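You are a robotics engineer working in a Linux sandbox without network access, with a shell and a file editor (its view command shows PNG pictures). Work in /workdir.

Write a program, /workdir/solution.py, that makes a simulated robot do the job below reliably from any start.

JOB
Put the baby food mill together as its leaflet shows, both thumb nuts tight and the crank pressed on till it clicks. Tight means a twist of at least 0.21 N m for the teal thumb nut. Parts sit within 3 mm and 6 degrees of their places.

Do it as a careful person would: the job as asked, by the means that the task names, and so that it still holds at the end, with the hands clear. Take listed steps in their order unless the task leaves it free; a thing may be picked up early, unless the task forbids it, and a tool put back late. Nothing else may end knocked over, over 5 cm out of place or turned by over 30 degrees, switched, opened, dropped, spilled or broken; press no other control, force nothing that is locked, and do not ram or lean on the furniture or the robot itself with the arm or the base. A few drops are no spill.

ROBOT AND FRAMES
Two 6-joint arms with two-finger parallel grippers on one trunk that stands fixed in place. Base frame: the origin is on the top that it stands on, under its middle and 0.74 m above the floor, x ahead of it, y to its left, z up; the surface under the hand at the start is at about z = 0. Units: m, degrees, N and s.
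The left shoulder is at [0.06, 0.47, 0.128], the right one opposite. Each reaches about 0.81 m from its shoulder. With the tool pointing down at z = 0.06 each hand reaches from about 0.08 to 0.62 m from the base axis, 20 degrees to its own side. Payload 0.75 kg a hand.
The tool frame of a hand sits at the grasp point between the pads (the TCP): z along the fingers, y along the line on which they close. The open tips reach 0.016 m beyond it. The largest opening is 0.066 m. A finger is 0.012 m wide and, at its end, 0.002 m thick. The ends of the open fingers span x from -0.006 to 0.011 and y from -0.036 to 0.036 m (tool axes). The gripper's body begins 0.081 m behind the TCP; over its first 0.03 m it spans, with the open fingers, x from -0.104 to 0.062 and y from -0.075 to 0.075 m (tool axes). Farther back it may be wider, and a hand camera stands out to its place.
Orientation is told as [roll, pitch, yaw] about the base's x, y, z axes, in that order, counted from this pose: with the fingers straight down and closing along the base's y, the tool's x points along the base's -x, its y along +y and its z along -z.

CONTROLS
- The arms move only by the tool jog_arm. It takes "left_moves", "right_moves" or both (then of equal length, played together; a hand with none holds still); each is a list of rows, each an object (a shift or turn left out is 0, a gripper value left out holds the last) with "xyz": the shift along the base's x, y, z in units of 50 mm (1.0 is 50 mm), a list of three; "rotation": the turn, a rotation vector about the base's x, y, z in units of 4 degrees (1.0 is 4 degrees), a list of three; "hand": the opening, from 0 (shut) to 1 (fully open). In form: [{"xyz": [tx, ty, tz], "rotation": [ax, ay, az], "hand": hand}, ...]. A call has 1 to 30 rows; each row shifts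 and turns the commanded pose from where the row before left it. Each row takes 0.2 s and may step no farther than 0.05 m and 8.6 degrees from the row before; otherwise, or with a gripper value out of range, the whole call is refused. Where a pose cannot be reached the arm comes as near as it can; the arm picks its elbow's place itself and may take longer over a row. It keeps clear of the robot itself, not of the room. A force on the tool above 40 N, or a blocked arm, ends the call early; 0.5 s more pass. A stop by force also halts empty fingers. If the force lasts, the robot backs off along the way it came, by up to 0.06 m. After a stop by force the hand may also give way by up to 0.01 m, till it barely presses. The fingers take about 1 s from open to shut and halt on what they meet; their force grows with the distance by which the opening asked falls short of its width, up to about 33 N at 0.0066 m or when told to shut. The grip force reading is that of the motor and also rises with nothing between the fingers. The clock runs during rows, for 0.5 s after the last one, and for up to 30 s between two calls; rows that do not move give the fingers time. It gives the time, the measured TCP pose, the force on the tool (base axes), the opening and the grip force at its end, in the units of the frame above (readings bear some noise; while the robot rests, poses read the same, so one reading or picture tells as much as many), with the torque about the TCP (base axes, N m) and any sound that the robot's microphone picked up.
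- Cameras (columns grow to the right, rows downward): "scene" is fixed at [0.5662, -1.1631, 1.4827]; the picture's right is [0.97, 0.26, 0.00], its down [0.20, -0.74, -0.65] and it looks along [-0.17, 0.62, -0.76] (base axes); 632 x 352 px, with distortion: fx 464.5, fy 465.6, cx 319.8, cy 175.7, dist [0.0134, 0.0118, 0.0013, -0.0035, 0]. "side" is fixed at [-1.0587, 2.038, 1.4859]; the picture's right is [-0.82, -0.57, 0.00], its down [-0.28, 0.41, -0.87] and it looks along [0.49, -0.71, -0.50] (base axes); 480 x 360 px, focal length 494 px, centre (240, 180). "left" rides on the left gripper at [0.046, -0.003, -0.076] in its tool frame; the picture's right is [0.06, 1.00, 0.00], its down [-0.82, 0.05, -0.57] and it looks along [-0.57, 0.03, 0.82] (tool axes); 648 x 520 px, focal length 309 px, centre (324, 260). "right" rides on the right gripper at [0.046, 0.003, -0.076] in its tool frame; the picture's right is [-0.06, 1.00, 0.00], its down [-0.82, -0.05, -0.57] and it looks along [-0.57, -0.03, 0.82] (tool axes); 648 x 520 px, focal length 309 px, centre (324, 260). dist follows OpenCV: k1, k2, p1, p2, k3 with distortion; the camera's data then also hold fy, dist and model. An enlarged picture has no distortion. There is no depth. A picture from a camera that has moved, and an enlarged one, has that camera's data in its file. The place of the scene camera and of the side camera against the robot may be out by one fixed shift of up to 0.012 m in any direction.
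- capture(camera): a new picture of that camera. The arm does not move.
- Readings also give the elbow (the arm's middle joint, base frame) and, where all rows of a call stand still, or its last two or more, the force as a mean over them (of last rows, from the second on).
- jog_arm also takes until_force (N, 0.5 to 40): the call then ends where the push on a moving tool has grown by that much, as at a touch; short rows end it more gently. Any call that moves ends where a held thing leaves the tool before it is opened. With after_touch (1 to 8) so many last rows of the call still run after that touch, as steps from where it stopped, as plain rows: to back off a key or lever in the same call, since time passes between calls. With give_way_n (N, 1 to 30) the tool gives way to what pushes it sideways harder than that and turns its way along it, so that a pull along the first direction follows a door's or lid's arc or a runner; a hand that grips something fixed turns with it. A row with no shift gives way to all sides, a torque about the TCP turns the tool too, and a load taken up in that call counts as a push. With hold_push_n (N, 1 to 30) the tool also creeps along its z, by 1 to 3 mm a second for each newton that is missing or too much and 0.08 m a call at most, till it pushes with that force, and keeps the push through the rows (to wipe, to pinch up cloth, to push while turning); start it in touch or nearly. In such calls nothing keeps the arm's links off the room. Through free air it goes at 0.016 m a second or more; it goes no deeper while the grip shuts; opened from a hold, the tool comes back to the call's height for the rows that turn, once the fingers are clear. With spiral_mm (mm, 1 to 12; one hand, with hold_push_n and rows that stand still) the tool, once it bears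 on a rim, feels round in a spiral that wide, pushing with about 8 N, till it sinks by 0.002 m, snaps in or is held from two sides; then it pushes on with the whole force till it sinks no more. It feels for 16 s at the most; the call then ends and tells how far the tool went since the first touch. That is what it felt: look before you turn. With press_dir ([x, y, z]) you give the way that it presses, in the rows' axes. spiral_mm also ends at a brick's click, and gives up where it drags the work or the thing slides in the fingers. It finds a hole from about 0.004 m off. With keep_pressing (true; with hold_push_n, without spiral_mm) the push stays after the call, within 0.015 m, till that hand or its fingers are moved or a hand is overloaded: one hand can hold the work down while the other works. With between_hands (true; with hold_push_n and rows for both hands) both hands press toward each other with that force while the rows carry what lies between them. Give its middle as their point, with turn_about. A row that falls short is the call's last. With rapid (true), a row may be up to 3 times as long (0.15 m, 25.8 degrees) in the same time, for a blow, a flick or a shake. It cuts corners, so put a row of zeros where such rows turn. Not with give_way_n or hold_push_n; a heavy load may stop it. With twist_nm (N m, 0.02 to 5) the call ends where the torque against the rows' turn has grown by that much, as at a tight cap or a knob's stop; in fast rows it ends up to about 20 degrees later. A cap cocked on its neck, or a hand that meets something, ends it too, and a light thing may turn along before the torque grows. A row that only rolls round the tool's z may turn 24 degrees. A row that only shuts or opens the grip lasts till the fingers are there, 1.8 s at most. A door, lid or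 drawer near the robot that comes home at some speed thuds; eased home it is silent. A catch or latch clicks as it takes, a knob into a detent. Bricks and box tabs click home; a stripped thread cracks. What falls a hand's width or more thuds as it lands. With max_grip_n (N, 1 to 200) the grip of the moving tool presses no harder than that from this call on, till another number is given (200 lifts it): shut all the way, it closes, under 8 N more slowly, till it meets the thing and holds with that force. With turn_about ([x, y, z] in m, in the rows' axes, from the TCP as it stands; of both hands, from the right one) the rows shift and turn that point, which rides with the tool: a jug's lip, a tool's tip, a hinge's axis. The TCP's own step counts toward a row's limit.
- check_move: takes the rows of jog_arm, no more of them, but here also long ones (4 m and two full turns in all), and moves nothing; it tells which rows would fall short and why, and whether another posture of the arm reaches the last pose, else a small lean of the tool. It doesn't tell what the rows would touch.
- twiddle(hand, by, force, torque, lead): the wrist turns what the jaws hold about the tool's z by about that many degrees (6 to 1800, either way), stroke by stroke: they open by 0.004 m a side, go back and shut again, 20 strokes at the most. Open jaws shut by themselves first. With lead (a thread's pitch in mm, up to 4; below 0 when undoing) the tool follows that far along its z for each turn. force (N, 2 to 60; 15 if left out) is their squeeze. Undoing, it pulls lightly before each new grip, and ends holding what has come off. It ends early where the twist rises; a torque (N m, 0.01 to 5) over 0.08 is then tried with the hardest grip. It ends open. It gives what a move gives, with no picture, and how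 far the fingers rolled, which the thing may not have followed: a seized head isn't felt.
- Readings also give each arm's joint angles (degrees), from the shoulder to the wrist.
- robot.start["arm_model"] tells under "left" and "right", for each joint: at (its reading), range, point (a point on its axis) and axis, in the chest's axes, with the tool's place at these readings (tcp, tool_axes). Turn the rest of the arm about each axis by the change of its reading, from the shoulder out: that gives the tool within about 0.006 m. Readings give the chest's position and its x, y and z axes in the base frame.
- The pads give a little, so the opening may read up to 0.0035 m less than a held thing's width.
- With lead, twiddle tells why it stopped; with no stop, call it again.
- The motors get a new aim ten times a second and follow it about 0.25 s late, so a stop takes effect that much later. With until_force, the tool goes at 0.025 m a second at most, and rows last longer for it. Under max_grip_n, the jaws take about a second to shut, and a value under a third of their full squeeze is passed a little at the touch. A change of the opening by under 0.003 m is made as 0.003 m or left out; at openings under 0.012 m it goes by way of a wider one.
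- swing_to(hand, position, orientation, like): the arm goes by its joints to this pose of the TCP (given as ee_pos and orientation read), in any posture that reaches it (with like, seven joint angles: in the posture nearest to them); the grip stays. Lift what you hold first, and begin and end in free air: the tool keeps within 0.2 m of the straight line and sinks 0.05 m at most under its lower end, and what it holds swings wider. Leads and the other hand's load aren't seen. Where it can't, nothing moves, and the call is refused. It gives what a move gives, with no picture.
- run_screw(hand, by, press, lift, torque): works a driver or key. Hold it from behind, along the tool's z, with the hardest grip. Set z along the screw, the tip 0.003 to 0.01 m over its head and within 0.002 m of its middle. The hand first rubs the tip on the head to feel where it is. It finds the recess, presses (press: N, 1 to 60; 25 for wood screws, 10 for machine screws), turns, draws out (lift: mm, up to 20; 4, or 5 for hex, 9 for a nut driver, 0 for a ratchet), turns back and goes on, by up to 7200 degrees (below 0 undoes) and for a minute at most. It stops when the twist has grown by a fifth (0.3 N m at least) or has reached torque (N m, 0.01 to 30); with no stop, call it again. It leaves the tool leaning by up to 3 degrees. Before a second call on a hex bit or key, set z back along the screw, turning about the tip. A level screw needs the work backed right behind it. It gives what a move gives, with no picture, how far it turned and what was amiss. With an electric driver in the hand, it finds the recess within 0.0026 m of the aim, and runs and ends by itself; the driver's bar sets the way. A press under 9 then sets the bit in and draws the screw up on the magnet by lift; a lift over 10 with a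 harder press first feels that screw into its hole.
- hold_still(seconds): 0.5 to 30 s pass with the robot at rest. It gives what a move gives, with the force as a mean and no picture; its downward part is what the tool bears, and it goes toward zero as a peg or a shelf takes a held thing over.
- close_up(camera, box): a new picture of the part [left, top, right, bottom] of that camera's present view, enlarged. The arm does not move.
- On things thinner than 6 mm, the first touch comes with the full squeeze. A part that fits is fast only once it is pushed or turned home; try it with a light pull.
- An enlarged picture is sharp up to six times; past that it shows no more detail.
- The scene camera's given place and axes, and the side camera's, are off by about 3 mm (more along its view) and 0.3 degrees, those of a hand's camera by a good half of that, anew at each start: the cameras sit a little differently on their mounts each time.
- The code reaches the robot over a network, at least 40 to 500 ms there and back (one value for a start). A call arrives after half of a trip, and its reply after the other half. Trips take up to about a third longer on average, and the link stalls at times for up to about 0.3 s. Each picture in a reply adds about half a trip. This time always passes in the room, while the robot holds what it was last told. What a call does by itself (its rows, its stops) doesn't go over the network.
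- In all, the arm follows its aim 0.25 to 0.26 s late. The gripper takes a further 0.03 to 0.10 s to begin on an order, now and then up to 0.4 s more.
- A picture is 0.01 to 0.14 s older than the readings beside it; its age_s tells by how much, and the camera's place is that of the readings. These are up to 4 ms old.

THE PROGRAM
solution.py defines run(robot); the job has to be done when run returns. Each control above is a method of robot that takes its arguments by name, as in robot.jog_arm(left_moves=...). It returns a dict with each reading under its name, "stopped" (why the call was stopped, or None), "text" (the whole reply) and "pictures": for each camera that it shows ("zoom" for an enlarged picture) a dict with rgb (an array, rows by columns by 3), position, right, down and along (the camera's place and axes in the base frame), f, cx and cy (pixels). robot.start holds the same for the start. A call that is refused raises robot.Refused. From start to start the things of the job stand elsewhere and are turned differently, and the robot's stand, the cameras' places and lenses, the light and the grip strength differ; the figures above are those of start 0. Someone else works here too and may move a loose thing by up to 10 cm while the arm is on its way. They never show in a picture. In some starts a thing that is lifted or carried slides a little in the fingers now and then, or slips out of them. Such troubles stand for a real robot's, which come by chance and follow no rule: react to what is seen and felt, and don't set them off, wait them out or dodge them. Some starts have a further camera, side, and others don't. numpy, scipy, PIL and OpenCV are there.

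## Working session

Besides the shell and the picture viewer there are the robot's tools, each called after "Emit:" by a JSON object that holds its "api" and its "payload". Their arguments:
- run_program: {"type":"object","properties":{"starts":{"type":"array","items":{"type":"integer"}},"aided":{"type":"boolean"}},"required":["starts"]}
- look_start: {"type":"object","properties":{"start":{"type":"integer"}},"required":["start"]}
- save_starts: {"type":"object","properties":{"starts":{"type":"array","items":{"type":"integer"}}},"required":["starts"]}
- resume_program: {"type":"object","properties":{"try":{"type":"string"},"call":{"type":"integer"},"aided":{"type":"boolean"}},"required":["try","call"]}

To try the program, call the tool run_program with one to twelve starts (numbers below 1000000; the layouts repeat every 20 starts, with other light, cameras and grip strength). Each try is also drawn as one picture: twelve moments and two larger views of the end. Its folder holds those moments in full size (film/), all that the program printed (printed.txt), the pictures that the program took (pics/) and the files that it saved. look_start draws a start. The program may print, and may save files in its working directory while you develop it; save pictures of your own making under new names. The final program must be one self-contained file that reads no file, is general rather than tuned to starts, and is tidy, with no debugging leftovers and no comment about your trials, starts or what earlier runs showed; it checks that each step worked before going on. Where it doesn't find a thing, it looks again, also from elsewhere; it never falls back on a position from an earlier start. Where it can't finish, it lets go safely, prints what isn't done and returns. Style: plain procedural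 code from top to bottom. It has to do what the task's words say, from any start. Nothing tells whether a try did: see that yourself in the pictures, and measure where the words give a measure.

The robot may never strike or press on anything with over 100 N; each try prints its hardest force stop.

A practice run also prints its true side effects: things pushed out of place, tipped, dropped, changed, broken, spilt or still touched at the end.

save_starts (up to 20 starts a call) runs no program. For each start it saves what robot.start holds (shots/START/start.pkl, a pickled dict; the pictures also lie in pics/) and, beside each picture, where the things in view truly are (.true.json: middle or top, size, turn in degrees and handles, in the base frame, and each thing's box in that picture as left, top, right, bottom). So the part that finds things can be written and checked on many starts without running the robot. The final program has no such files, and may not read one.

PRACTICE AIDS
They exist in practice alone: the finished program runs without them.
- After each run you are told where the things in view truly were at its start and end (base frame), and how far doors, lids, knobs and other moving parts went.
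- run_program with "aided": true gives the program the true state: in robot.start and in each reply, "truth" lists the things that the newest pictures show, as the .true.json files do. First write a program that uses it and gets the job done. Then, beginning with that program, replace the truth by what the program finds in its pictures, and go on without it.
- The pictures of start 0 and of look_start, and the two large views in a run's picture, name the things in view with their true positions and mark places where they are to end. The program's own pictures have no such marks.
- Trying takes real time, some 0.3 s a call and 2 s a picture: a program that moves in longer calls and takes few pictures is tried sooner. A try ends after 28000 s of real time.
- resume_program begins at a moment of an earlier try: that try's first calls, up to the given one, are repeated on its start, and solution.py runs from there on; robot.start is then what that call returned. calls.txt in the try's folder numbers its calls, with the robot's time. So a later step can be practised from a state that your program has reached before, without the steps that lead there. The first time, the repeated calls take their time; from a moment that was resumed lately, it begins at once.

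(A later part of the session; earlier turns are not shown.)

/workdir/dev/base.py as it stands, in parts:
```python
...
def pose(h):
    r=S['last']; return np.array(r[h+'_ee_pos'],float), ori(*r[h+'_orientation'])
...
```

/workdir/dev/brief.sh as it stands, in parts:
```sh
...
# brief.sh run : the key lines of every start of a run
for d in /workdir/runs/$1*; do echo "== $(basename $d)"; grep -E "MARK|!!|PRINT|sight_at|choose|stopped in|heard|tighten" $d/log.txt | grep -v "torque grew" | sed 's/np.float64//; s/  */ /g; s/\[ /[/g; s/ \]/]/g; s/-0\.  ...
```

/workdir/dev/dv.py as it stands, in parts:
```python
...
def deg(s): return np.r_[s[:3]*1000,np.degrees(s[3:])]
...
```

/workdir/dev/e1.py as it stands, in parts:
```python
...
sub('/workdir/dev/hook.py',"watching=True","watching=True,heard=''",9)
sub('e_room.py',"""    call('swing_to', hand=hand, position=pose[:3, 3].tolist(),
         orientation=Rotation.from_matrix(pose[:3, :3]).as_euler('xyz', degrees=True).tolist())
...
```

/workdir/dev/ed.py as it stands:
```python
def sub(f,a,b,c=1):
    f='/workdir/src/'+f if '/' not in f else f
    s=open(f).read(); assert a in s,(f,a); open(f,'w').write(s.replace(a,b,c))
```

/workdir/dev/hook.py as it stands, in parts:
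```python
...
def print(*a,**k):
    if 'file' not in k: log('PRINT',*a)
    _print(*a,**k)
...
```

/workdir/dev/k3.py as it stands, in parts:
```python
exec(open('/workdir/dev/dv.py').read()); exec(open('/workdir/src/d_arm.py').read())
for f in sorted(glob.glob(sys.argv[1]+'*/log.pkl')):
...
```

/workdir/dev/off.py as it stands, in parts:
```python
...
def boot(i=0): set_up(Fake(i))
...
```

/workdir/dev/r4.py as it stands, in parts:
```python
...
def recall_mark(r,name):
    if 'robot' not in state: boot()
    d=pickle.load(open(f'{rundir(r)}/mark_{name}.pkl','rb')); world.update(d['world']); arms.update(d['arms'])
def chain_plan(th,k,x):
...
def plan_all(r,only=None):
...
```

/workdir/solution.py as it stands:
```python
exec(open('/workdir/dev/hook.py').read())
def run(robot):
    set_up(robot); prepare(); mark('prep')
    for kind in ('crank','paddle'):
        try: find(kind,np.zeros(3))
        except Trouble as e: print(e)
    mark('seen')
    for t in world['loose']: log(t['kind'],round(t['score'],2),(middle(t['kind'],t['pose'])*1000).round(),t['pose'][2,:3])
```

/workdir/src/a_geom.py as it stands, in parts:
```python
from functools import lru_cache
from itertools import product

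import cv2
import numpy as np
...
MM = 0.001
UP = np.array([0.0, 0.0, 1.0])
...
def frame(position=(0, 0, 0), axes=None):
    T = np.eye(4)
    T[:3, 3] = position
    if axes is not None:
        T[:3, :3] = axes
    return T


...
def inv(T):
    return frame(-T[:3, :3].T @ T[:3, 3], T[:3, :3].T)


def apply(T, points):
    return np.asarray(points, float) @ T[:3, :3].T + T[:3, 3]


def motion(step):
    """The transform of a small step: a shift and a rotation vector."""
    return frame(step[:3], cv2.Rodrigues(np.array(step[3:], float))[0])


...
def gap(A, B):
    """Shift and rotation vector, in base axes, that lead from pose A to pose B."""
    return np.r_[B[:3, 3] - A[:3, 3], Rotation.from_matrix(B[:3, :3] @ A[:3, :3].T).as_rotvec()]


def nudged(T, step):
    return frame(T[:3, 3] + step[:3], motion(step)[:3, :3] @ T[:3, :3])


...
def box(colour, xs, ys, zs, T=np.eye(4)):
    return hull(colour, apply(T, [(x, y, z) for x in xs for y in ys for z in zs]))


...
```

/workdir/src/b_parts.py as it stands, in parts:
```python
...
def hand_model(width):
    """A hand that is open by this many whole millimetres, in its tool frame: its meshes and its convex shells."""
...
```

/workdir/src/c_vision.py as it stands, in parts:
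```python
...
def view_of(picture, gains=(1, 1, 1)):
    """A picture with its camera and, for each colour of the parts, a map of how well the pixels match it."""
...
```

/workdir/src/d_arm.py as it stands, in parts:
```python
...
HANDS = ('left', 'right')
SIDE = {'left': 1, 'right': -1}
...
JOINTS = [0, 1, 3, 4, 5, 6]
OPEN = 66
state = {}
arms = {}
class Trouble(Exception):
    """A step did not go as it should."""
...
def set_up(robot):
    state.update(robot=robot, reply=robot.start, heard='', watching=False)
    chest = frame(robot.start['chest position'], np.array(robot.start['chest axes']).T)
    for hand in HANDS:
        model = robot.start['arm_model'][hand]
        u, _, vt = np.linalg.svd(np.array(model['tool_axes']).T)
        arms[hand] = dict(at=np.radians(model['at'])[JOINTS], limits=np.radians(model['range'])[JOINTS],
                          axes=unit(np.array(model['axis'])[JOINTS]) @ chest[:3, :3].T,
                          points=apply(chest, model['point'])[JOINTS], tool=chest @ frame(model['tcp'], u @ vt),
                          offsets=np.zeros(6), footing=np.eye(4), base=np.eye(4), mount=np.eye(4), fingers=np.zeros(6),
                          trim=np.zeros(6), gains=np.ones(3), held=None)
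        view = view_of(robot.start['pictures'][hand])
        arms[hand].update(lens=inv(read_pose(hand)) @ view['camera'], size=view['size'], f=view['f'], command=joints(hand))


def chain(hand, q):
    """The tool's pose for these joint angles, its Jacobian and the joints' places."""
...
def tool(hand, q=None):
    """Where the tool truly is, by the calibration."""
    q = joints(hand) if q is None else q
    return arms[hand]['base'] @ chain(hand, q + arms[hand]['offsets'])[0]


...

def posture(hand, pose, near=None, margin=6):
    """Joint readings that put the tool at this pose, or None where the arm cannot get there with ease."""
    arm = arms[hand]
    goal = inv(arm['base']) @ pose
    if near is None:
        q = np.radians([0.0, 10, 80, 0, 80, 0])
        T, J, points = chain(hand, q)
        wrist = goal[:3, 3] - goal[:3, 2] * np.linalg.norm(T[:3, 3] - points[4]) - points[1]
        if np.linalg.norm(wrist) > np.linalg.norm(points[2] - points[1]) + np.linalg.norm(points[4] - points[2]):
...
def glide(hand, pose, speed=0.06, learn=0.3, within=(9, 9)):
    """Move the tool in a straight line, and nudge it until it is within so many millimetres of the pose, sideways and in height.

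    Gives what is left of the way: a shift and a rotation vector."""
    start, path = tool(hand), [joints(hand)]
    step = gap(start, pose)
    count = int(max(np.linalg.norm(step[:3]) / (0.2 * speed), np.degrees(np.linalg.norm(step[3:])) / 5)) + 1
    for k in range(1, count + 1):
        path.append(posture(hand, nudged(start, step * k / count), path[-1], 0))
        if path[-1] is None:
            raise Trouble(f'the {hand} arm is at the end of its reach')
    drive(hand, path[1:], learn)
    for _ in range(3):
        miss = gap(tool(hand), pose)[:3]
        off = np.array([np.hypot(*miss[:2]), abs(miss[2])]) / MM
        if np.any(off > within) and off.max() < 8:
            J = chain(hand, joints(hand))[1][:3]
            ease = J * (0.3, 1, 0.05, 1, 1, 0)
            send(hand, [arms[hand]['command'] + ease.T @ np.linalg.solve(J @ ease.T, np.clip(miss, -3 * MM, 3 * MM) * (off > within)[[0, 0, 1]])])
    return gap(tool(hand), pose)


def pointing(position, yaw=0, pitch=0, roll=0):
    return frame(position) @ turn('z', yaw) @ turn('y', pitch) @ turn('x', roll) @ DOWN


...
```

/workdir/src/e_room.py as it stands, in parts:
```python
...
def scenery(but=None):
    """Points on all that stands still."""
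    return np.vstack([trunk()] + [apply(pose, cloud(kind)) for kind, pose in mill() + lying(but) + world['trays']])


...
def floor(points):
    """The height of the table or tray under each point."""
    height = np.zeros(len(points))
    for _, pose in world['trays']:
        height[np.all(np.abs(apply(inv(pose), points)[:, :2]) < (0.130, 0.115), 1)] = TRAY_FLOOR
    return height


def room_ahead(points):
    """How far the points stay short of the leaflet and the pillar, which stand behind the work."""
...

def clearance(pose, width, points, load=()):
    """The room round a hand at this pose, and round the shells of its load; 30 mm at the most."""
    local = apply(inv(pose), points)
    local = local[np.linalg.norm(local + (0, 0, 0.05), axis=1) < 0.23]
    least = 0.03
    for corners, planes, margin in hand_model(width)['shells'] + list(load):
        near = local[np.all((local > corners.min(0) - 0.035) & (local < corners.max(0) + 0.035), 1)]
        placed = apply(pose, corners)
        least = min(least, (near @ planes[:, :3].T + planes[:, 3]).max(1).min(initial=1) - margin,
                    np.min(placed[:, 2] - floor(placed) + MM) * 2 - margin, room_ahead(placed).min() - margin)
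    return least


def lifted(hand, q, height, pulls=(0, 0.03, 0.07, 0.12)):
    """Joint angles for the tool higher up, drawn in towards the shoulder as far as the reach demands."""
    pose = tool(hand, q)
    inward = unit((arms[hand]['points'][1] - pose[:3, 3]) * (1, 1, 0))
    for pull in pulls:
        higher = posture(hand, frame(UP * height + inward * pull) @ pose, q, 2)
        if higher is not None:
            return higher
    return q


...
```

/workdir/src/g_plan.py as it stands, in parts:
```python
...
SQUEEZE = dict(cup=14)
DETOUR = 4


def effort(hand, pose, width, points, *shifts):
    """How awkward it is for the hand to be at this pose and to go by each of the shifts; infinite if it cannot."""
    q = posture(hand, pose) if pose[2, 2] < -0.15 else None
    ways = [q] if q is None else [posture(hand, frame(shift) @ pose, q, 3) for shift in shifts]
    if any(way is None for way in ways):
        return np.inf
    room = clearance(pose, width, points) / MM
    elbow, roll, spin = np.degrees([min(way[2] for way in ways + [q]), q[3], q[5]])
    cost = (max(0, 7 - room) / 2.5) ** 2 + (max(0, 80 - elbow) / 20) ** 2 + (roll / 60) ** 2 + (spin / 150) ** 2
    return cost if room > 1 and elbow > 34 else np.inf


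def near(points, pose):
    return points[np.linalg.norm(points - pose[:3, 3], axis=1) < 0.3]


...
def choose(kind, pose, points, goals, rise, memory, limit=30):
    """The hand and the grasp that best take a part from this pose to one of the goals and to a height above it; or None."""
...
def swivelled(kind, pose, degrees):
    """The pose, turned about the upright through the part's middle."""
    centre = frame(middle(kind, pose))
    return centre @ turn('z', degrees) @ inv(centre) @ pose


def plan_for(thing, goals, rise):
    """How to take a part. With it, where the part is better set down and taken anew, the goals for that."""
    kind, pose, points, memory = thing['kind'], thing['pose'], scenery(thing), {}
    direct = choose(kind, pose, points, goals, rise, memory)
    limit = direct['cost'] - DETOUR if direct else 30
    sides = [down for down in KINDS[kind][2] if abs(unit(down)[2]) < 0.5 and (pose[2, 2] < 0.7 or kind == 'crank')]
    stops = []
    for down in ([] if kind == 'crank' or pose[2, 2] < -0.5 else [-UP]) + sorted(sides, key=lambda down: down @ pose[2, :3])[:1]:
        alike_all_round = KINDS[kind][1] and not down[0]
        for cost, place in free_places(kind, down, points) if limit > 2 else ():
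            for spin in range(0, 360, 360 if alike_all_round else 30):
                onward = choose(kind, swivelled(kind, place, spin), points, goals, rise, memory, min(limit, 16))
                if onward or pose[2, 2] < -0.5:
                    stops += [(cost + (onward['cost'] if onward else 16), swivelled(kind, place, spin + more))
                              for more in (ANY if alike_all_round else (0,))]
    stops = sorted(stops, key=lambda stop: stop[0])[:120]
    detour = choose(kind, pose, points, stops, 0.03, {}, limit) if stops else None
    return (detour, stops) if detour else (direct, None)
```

```bash
kill -- -$(cat /tmp/bash_jobs.1000/3d60d2b84835/pid); cd /workdir; cat > dev/q.py <<'E'
exec(open('/workdir/dev/off.py').read())
np.set_printoptions(precision=4)
for i in (0,7):
  boot(i)
  for h in HANDS:
    T,J,P=chain(h,np.zeros(6)); print(h,np.degrees(arms[h]['limits']).round().tolist()); print(np.c_[P,J[3:].T]); print(T[:3])
import cProfile,pstats
exec(open('/workdir/dev/r4.py').read().split("if __name__")[0].split('\n',1)[1])
cProfile.run("plan_all('36.37',['paddle'])",'/tmp/p'); pstats.Stats('/tmp/p').sort_stats('cumtime').print_stats(14)
E
timeout 500 python dev/q.py | cut -c1-150
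```

```text
(no output)
```

```bash
cd /workdir; pkill -f r4.py; head -6 dev/q.py > dev/q3.py; cat >> dev/q3.py <<'E'
import timeit
P=pointing((0.3,0.3,0.1),20,30); q=posture('left',P)
print(timeit.timeit(lambda:posture('left',P),number=100)*10,'ms IK'); print(timeit.timeit(lambda:posture('left',pointing((0.2,0.4,0.03),20,-70)),number=100)*10,'ms IK bad')
exec(open('/workdir/dev/r4.py').read().split("if __name__")[0].split('\n',1)[1]); recall_mark('36.37','seen'); pts=scenery(); print(len(pts)); print(timeit.timeit(lambda:clearance(pointing((0.3,0.07,0.17),20,30),28,pts),number=100)*10,'ms clr')
E
timeout 100 python dev/q3.py; uptime
```

```text
left [[-175.0, 175.0], [-104.0, 70.0], [2.0, 178.0], [-175.0, 175.0], [-105.0, 126.0], [-175.0, 175.0]]
[[ 0.0601  0.47    0.0801  0.      0.     -1.    ]
 [ 0.0601  0.47    0.1281 -0.      1.      0.    ]
 [ 0.1196  0.4701  0.4282 -0.      1.     -0.    ]
 [ 0.1197  0.47    0.6282  0.     -0.     -1.    ]
 [ 0.1197  0.47    0.7282 -0.      1.     -0.0001]
 [ 0.1196  0.4701  0.8329  0.0001 -0.     -1.    ]]
[[ 1.      0.0008 -0.0009  0.1195]
 [-0.0008  1.      0.      0.4701]
 [ 0.0009 -0.      1.      0.9279]]
right [[-175.0, 175.0], [-104.0, 70.0], [2.0, 178.0], [-175.0, 175.0], [-105.0, 126.0], [-175.0, 175.0]]
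[[ 0.0601 -0.47    0.0801  0.      0.      1.    ]
 [ 0.0601 -0.47    0.1281 -0.0001  1.      0.    ]
 [ 0.1197 -0.47    0.4282 -0.0001  1.     -0.    ]
 [ 0.1197 -0.47    0.6281 -0.0001 -0.      1.    ]
 [ 0.1197 -0.47    0.7281 -0.      1.      0.    ]
 [ 0.1196 -0.47    0.8328 -0.0001  0.      1.    ]]
[[ 1.     -0.0007 -0.0009  0.1195]
 [ 0.0007  1.     -0.     -0.47  ]
 [ 0.0009  0.      1.      0.9278]]
left [[-175.0, 175.0], [-104.0, 70.0], [2.0, 178.0], [-175.0, 175.0], [-105.0, 126.0], [-175.0, 175.0]]
[[ 0.06    0.4702  0.08    0.      0.     -1.    ]
 [ 0.06    0.4702  0.128   0.0001  1.      0.    ]
 [ 0.1195  0.4702  0.428   0.0001  1.     -0.    ]
 [ 0.1195  0.4702  0.628  -0.0001  0.     -1.    ]
 [ 0.1196  0.4703  0.728   0.0001  1.     -0.0001]
 [ 0.1197  0.4702  0.8327 -0.0001 -0.0001 -1.    ]]
[[ 1.      0.0008 -0.0007  0.1196]
 [-0.0008  1.      0.      0.4702]
 [ 0.0007 -0.      1.      0.9277]]
right [[-175.0, 175.0], [-104.0, 70.0], [2.0, 178.0], [-175.0, 175.0], [-105.0, 126.0], [-175.0, 175.0]]
[[ 0.06   -0.4698  0.08    0.      0.      1.    ]
 [ 0.06   -0.4698  0.128   0.      1.      0.    ]
 [ 0.1195 -0.4698  0.428   0.      1.     -0.    ]
 [ 0.1196 -0.4698  0.6281  0.0001 -0.0001  1.    ]
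 [ 0.1196 -0.4698  0.7281  0.      1.      0.    ]
 [ 0.1197 -0.4698  0.8328  0.0001 -0.0001  1.    ]]
[[ 1.     -0.0008 -0.0007  0.1195]
 [ 0.0008  1.     -0.0001 -0.4698]
 [ 0.0007  0.0001  1.      0.9278]]
1.4039394200153765 ms IK
2.268720559986832 ms IK bad
30163
4.127387749977061 ms clr
 07:00:46 up  6:22,  0 users,  load average: 0.95, 1.16, 1.40
```

```bash
cd /workdir; python - <<'E'
exec(open('dev/ed.py').read())
s=open('src/d_arm.py').read()
a=s.index('def posture'); b=s.index('def lag')
s=s[:a]+'''def rough_posture(hand, pose, margin=6):
    """Joint readings that put the tool within a millimetre or two of this pose, or None where the arm cannot get there with ease."""
    arm = arms[hand]
    goal = inv(arm['base']) @ pose
    upper, fore, reach, crook = arm['links']
    x, y, z = goal[:3, 3] - reach * goal[:3, 2] - arm['points'][1]
    bend = (x * x + y * y + z * z - upper ** 2 - fore ** 2) / (2 * upper * fore)
    if abs(bend) > 1:
        return None
    bend, bearing = acos(bend), atan2(y, x)
    lean = atan2(hypot(x, y), z) - atan2(fore * sin(bend), upper + fore * cos(bend))
    R = motion((0, 0, 0, 0, -lean - bend, 0))[:3, :3] @ motion((0, 0, 0, 0, 0, -bearing))[:3, :3] @ goal[:3, :3]
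    mirror = -SIDE[hand]
    q = np.array([mirror * bearing, lean - crook, bend + crook, mirror * atan2(R[1, 2], R[0, 2]),
                  atan2(hypot(R[0, 2], R[1, 2]), R[2, 2]), mirror * atan2(R[2, 1], -R[2, 0])]) - arm['offsets']
    return q if np.abs(q - arm['easy'][0]).__le__(arm['easy'][1] - margin * np.pi / 180).all() else None


def posture(hand, pose, margin=6):
    """The same, made exact."""
    q = rough_posture(hand, pose, margin)
    for _ in () if q is None else range(2):
        T, J, _ = chain(hand, q + arms[hand]['offsets'])
        q = q + np.linalg.solve(J.T @ J + 1e-5 * np.eye(6), J.T @ gap(T, inv(arms[hand]['base']) @ pose))
    return q


'''.replace("np.abs(q - arm['easy'][0]).__le__(arm['easy'][1] - margin * np.pi / 180).all()","np.minimum(q - arm['limits'][:, 0], arm['limits'][:, 1] - q).min() > margin * np.pi / 180")+s[b:]
s=s.replace("""        arms[hand] = dict(at=np.radians(model['at'])[JOINTS], limits=np.radians(model['range'])[JOINTS],
""","""        arms[hand] = dict(at=np.radians(model['at'])[JOINTS], limits=np.radians(np.clip(np.array(model['range'])[JOINTS], *EASY)),
""")
s=s.replace("""        view = view_of(robot.start['pictures'][hand])
        arms[hand].update(lens=""","""        straight, _, points = chain(hand, np.zeros(6))
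        upper, fore, reach = np.diff(np.vstack([points[[1, 2, 4]], straight[:3, 3]]), axis=0)
        arms[hand]['links'] = (*np.linalg.norm([upper, fore, reach], axis=1), atan2(upper[0], upper[2]))
        view = view_of(robot.start['pictures'][hand])
        arms[hand].update(lens=""")
s=s.replace("OPEN = 66\n","EASY = np.array([[-175, -104, 18, -110, 12, -175], [175, 70, 158, 110, 126, 175]])[:, :, None]\nOPEN = 66\n")
s=s.replace("posture(hand, nudged(start, step * k / count), path[-1], 0)","posture(hand, nudged(start, step * k / count), 0)")
s=s.replace("""        if path[-1] is None:
            raise Trouble(f'the {hand} arm is at the end""","""        if path[-1] is None or abs(path[-1][5] - path[-2][5]) > 1:
            raise Trouble(f'the {hand} arm is at the end""")
open('src/d_arm.py','w').write(s)
sub('a_geom.py',"from itertools import product\n","from itertools import product\nfrom math import acos, atan2, cos, hypot, sin\n")
sub('e_room.py',"posture(hand, frame(UP * height + inward * pull) @ pose, q, 2)\n        if higher is not None:","posture(hand, frame(UP * height + inward * pull) @ pose, 2)\n        if higher is not None and abs(higher[5] - q[5]) < 1:")
s=open('src/e_room.py').read()
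a=s.index('def clearance'); b=s.index('def lifted')
s=s[:a]+'''def within(points, low, high):
    """Those of the points, given as columns, that lie in a box."""
    for axis in (2, 0, 1):
        points = points[:, (points[axis] > low[axis]) & (points[axis] < high[axis])]
    return points


def clearance(pose, width, points, load=()):
    """The room round a hand at this pose, and round the shells of its load; 30 mm at the most."""
    shells = hand_model(width)['shells'] + list(load)
    corners = np.vstack([shell[0] for shell in shells])
    placed = apply(pose, corners)
    margins = np.concatenate([np.full(len(shell[0]), shell[2]) for shell in shells])
    least = min(0.03, (np.minimum(2 * (placed[:, 2] - floor(placed) + MM), room_ahead(placed)) - margins).min())
    local = within(pose[:3, :3].T @ (points - pose[:3, 3]).T, corners.min(0) - 0.035, corners.max(0) + 0.035)
    for corners, planes, margin in shells:
        close = within(local, corners.min(0) - max(least, 0) - margin, corners.max(0) + max(least, 0) + margin)
        least = min(least, (planes[:, :3] @ close + planes[:, 3:]).max(0).min(initial=1) - margin)
    return least


'''+s[b:]
open('src/e_room.py','w').write(s)
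s=open('src/g_plan.py').read()
a=s.index('def effort'); b=s.index('def near')
s=s[:a]+'''def effort(hand, pose, width, points, *shifts):
    """How awkward it is for the hand to be at this pose and to go by each of the shifts; infinite if it cannot."""
    q = rough_posture(hand, pose) if pose[2, 2] < -0.15 else None
    ways = [q] if q is None else [rough_posture(hand, frame(shift) @ pose, 3) for shift in shifts]
    if any(way is None or abs(way[5] - q[5]) > 1 for way in ways):
        return np.inf
    elbow, roll, spin = np.degrees([min(way[2] for way in ways + [q]), q[3], q[5]])
    room = clearance(pose, width, points) / MM if elbow > 34 else 0
    cost = (max(0, 7 - room) / 2.5) ** 2 + (max(0, 80 - elbow) / 20) ** 2 + (roll / 60) ** 2 + (spin / 150) ** 2
    return cost if room > 1 else np.inf


'''+s[b:]
s=s.replace("""        alike_all_round = KINDS[kind][1] and not down[0]
""","""        alike_all_round = down[2] == -1 and kind not in ('hopper', 'bridge')
""")
s=s.replace("""                onward = choose(kind, swivelled(kind, place, spin), points, goals, rise, memory, min(limit, 16))
""","""                enough = min([limit, 16] + [stop[0] + 3 for stop in stops])
                onward = choose(kind, swivelled(kind, place, spin), points, goals, rise, memory, enough - cost)
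""")
open('src/g_plan.py','w').write(s)
sub('/workdir/dev/r4.py',"arms.update(d['arms'])","[arms[h].update({k:v for k,v in d['arms'][h].items() if k!='limits'}) for h in HANDS]")
sub('/workdir/dev/off.py',"arms.update(d['arms'])","[arms[h].update({k:v for k,v in d['arms'][h].items() if k!='limits'}) for h in HANDS]")
E
grep -n "posture(" src/*.py | grep -v "^src/d_arm" | cut -c1-140; cat > dev/q3.py <<'E'
exec(open('/workdir/dev/r4.py').read().split("if __name__")[0]); recall_mark('36.37','seen'); pts=scenery()
import timeit
for h in HANDS:
  for P in (pointing((0.3,0.3*SIDE[h],0.1),20,30,10),pointing((0.3,0.0,0.1),-120,-30,20)):
    print(np.degrees(posture(h,P)),deg(gap(tool(h,rough_posture(h,P)),P)),deg(gap(tool(h,posture(h,P)),P)))
print(timeit.timeit(lambda:rough_posture('left',P),number=100)*10,'ms IK')
print(timeit.timeit(lambda:clearance(pointing((0.3,0.07,0.17),20,30),28,pts),number=100)*10,'ms clr')
E
timeout 100 python dev/q3.py
```

```text
src/e_room.py:91:        higher = posture(hand, frame(UP * height + inward * pull) @ pose, 2)
src/e_room.py:135:        travel(hand, posture(hand, pose))
src/e_room.py:186:        q = posture(hand, pose)
src/g_plan.py:26:    q = rough_posture(hand, pose) if pose[2, 2] < -0.15 else None
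src/g_plan.py:27:    ways = [q] if q is None else [rough_posture(hand, frame(shift) @ pose, 3) for shift in shifts]
src/h_pick.py:97:    travel(hand, posture(hand, thing['pose'] @ grasp @ frame((0, 0, -0.06))))
src/h_pick.py:127:    travel(hand, posture(hand, raised(goal, height) @ inv(held['grip'])))
src/h_pick.py:151:    travel(hand, posture(hand, raised(pose, 0.03), margin=0))
src/j_fasten.py:20:    travel(hand, posture(hand, pose @ frame((0, 0, -0.06))))
src/j_fasten.py:106:        travel(hand, posture(hand, alike(over, pointing((0, 0, 0), -60 * SIDE[hand]))))
src/j_fasten.py:124:    travel(hand, posture(hand, raised(world['stand'] @ touch, 0.035)))
[ 24.4   11.36 106.13  18.09  90.42  39.18] [-0.11 -0.04 -0.03 -0.03  0.05 -0.03] [ 0. -0. -0.  0.  0. -0.]
[ 55.74  17.94  97.61  32.63  34.14 -77.13] [-0.15  0.06 -0.11  0.05 -0.04 -0.03] [-0. -0.  0.  0. -0.  0.]
[ 25.8   11.23 106.67  14.03  89.59   2.98] [-0.06 -0.03  0.06  0.01  0.05  0.04] [ 0.  0.  0. -0. -0.  0.]AttributeError: 'NoneType' object has no attribute 'degrees'

The above exception was the direct cause of the following exception:

Traceback (most recent call last):
  File "/workdir/dev/q3.py", line 5, in <module>
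    print(np.degrees(posture(h,P)),deg(gap(tool(h,rough_posture(h,P)),P)),deg(gap(tool(h,posture(h,P)),P)))
          ~~~~~~~~~~^^^^^^^^^^^^^^
TypeError: loop of ufunc does not support argument 0 of type NoneType which has no callable degrees method
```

```bash
cd /workdir; sed -i 's/def within(/def boxed(/; s/local = within(/local = boxed(/; s/close = within(/close = boxed(/; s/        q = posture(hand, pose)$/        q = posture(hand, pose, 6)/; s/inward \* pull) @ pose, 2)/inward * pull) @ pose)/' src/e_room.py; sed -i 's/^def posture(hand, pose, margin=6)/def posture(hand, pose, margin=1)/' src/d_arm.py; sed -i 's/raised(pose, 0.03), margin=0)/raised(pose, 0.03))/' src/h_pick.py; sed -i 's/pointing((0.3,0.0,0.1),-120,-30,20)/pointing((0.3,0.0,0.1),-20,-10,20)/' dev/q3.py; timeout 100 python dev/q3.py | tail -2; (timeout 400 python dev/r4.py all 36.29 36.30 36.37 36.22 36.23 36.34 & timeout 400 python dev/r4.py all 36.32 36.27 36.28 36.35 36.38 36.39; wait)
```

```text
0.035614990010799374 ms IK
0.716832459984289 ms clr
36.32 sie r2.6 t0 >[145, -15]a0 l1.4 t0 12s | pad r5.0 t45 2s | bri r4.2 t25 0s | nut r0.1 t0 >[145, -15]a0 l0.1 t0 1s | cra l11.0 t90 w23 >[100, 149]a90 l7.7 t45 w16 34s
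36.29 sie r2.6 t0 >[145, -15]a0 l1.4 t0 11s | pad r13.6 t65 18s | bri r4.1 t25 0s | nut r0.1 t0 >[145, -15]a0 l0.1 t0 1s | cra l11.2 t90 w23 >[100, 149]a90 l7.6 t45 w16 33s
36.27 nut r1.4 t0 >[115, 60]a0 l0.0 t0 1s | cra l8.7 t90 w23 >[100, 149]a90 r7.9 t55 w16 44s
36.28 sie r2.7 t0 >[145, -15]a0 l1.6 t0 12s | bri r4.2 t25 0s | nut r4.1 t0 0s | nut r0.1 t0 >[145, -15]a0 l0.1 t0 1s | cra l9.8 t45 w16 19s
36.30 pad r14.8 t55 21s | nut r1.1 t0 >[115, -30]a0 l0.3 t0 1s | cra l9.0 t90 w23 >[100, 149]a90 r8.3 t55 w16 46s
36.35 nut r1.4 t0 >[115, 60]a0 l0.0 t0 1s | cra l10.2 t45 w16 23s
36.37 sie r2.6 t0 >[145, -15]a0 l1.4 t0 12s | pad r10.0 t55 14s | bri r6.5 t25 3s | nut r0.1 t0 >[145, -15]a0 l0.1 t0 1s
36.22 nut r2.1 t0 >[115, 60]a0 l0.1 t0 1s | cra l8.9 t45 w16 15s
36.38 nut r1.4 t0 >[115, 60]a0 l0.1 t0 1s | cra l14.1 t45 w16 36s
36.39 sie r2.7 t0 >[145, -15]a0 l1.4 t0 11s | bri r4.3 t25 0s | nut r4.3 t0 0s | nut r0.1 t0 >[145, -15]a0 l0.1 t0 1s | cra l9.3 t55 w16 16s
36.23 sie r8.3 t16 >[145, -15]a0 l1.4 t0 18s | bri r4.2 t25 0s | nut r0.1 t0 >[145, -15]a0 l0.1 t0 1s | cra l8.2 t90 w23 >[100, 149]a90 l7.7 t45 w16 35s
36.34 sie r2.8 t0 >[145, -15]a0 l1.5 t0 12s | bri r4.2 t25 0s | nut r4.1 t0 0s | nut r0.1 t0 >[145, -15]a0 l0.1 t0 1s | cra l7.8 t45 w16 7s
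```

```bash
cd /workdir; sed -i 's/^DETOUR = 4/DETOUR = 6/' src/g_plan.py; echo "exec(open('/workdir/dev/hook.py').read())" > solution.py; sed -i 's/MARK|!!|PRINT|sight_at|choose|stopped in/MARK|PRINT|sight_at|plan_for|stopped in/; s#/choose/&&!/None/{split($0,a,"\[()\]"); if(a\[3\]+0<8) next}#/plan_for/\&\&!/None/{if($7+0<8) next}#' dev/brief.sh; cat dev/brief.sh
```

```text
#!/bin/bash
# brief.sh run : the key lines of every start of a run
for d in /workdir/runs/$1*; do echo "== $(basename $d)"; grep -E "MARK|PRINT|sight_at|plan_for|stopped in|heard|tighten" $d/log.txt | grep -v "torque grew" | sed 's/np.float64//; s/  */ /g; s/\[ /[/g; s/ \]/]/g; s/-0\. /0 /g; s/\. / /g; s/\.\]/]/g; s/ t[0-9]*\]/]/' | awk '/MARK/{m=$4; next} /sight_at/&&/True$/&&$6>0.6{printf "%s:%s ",$4,$6; next} /plan_for/&&!/None/{if($7+0<8) next} /tighten True/{printf "tight "; next} {print}' | cut -c1-${W:-150}; echo; done
```

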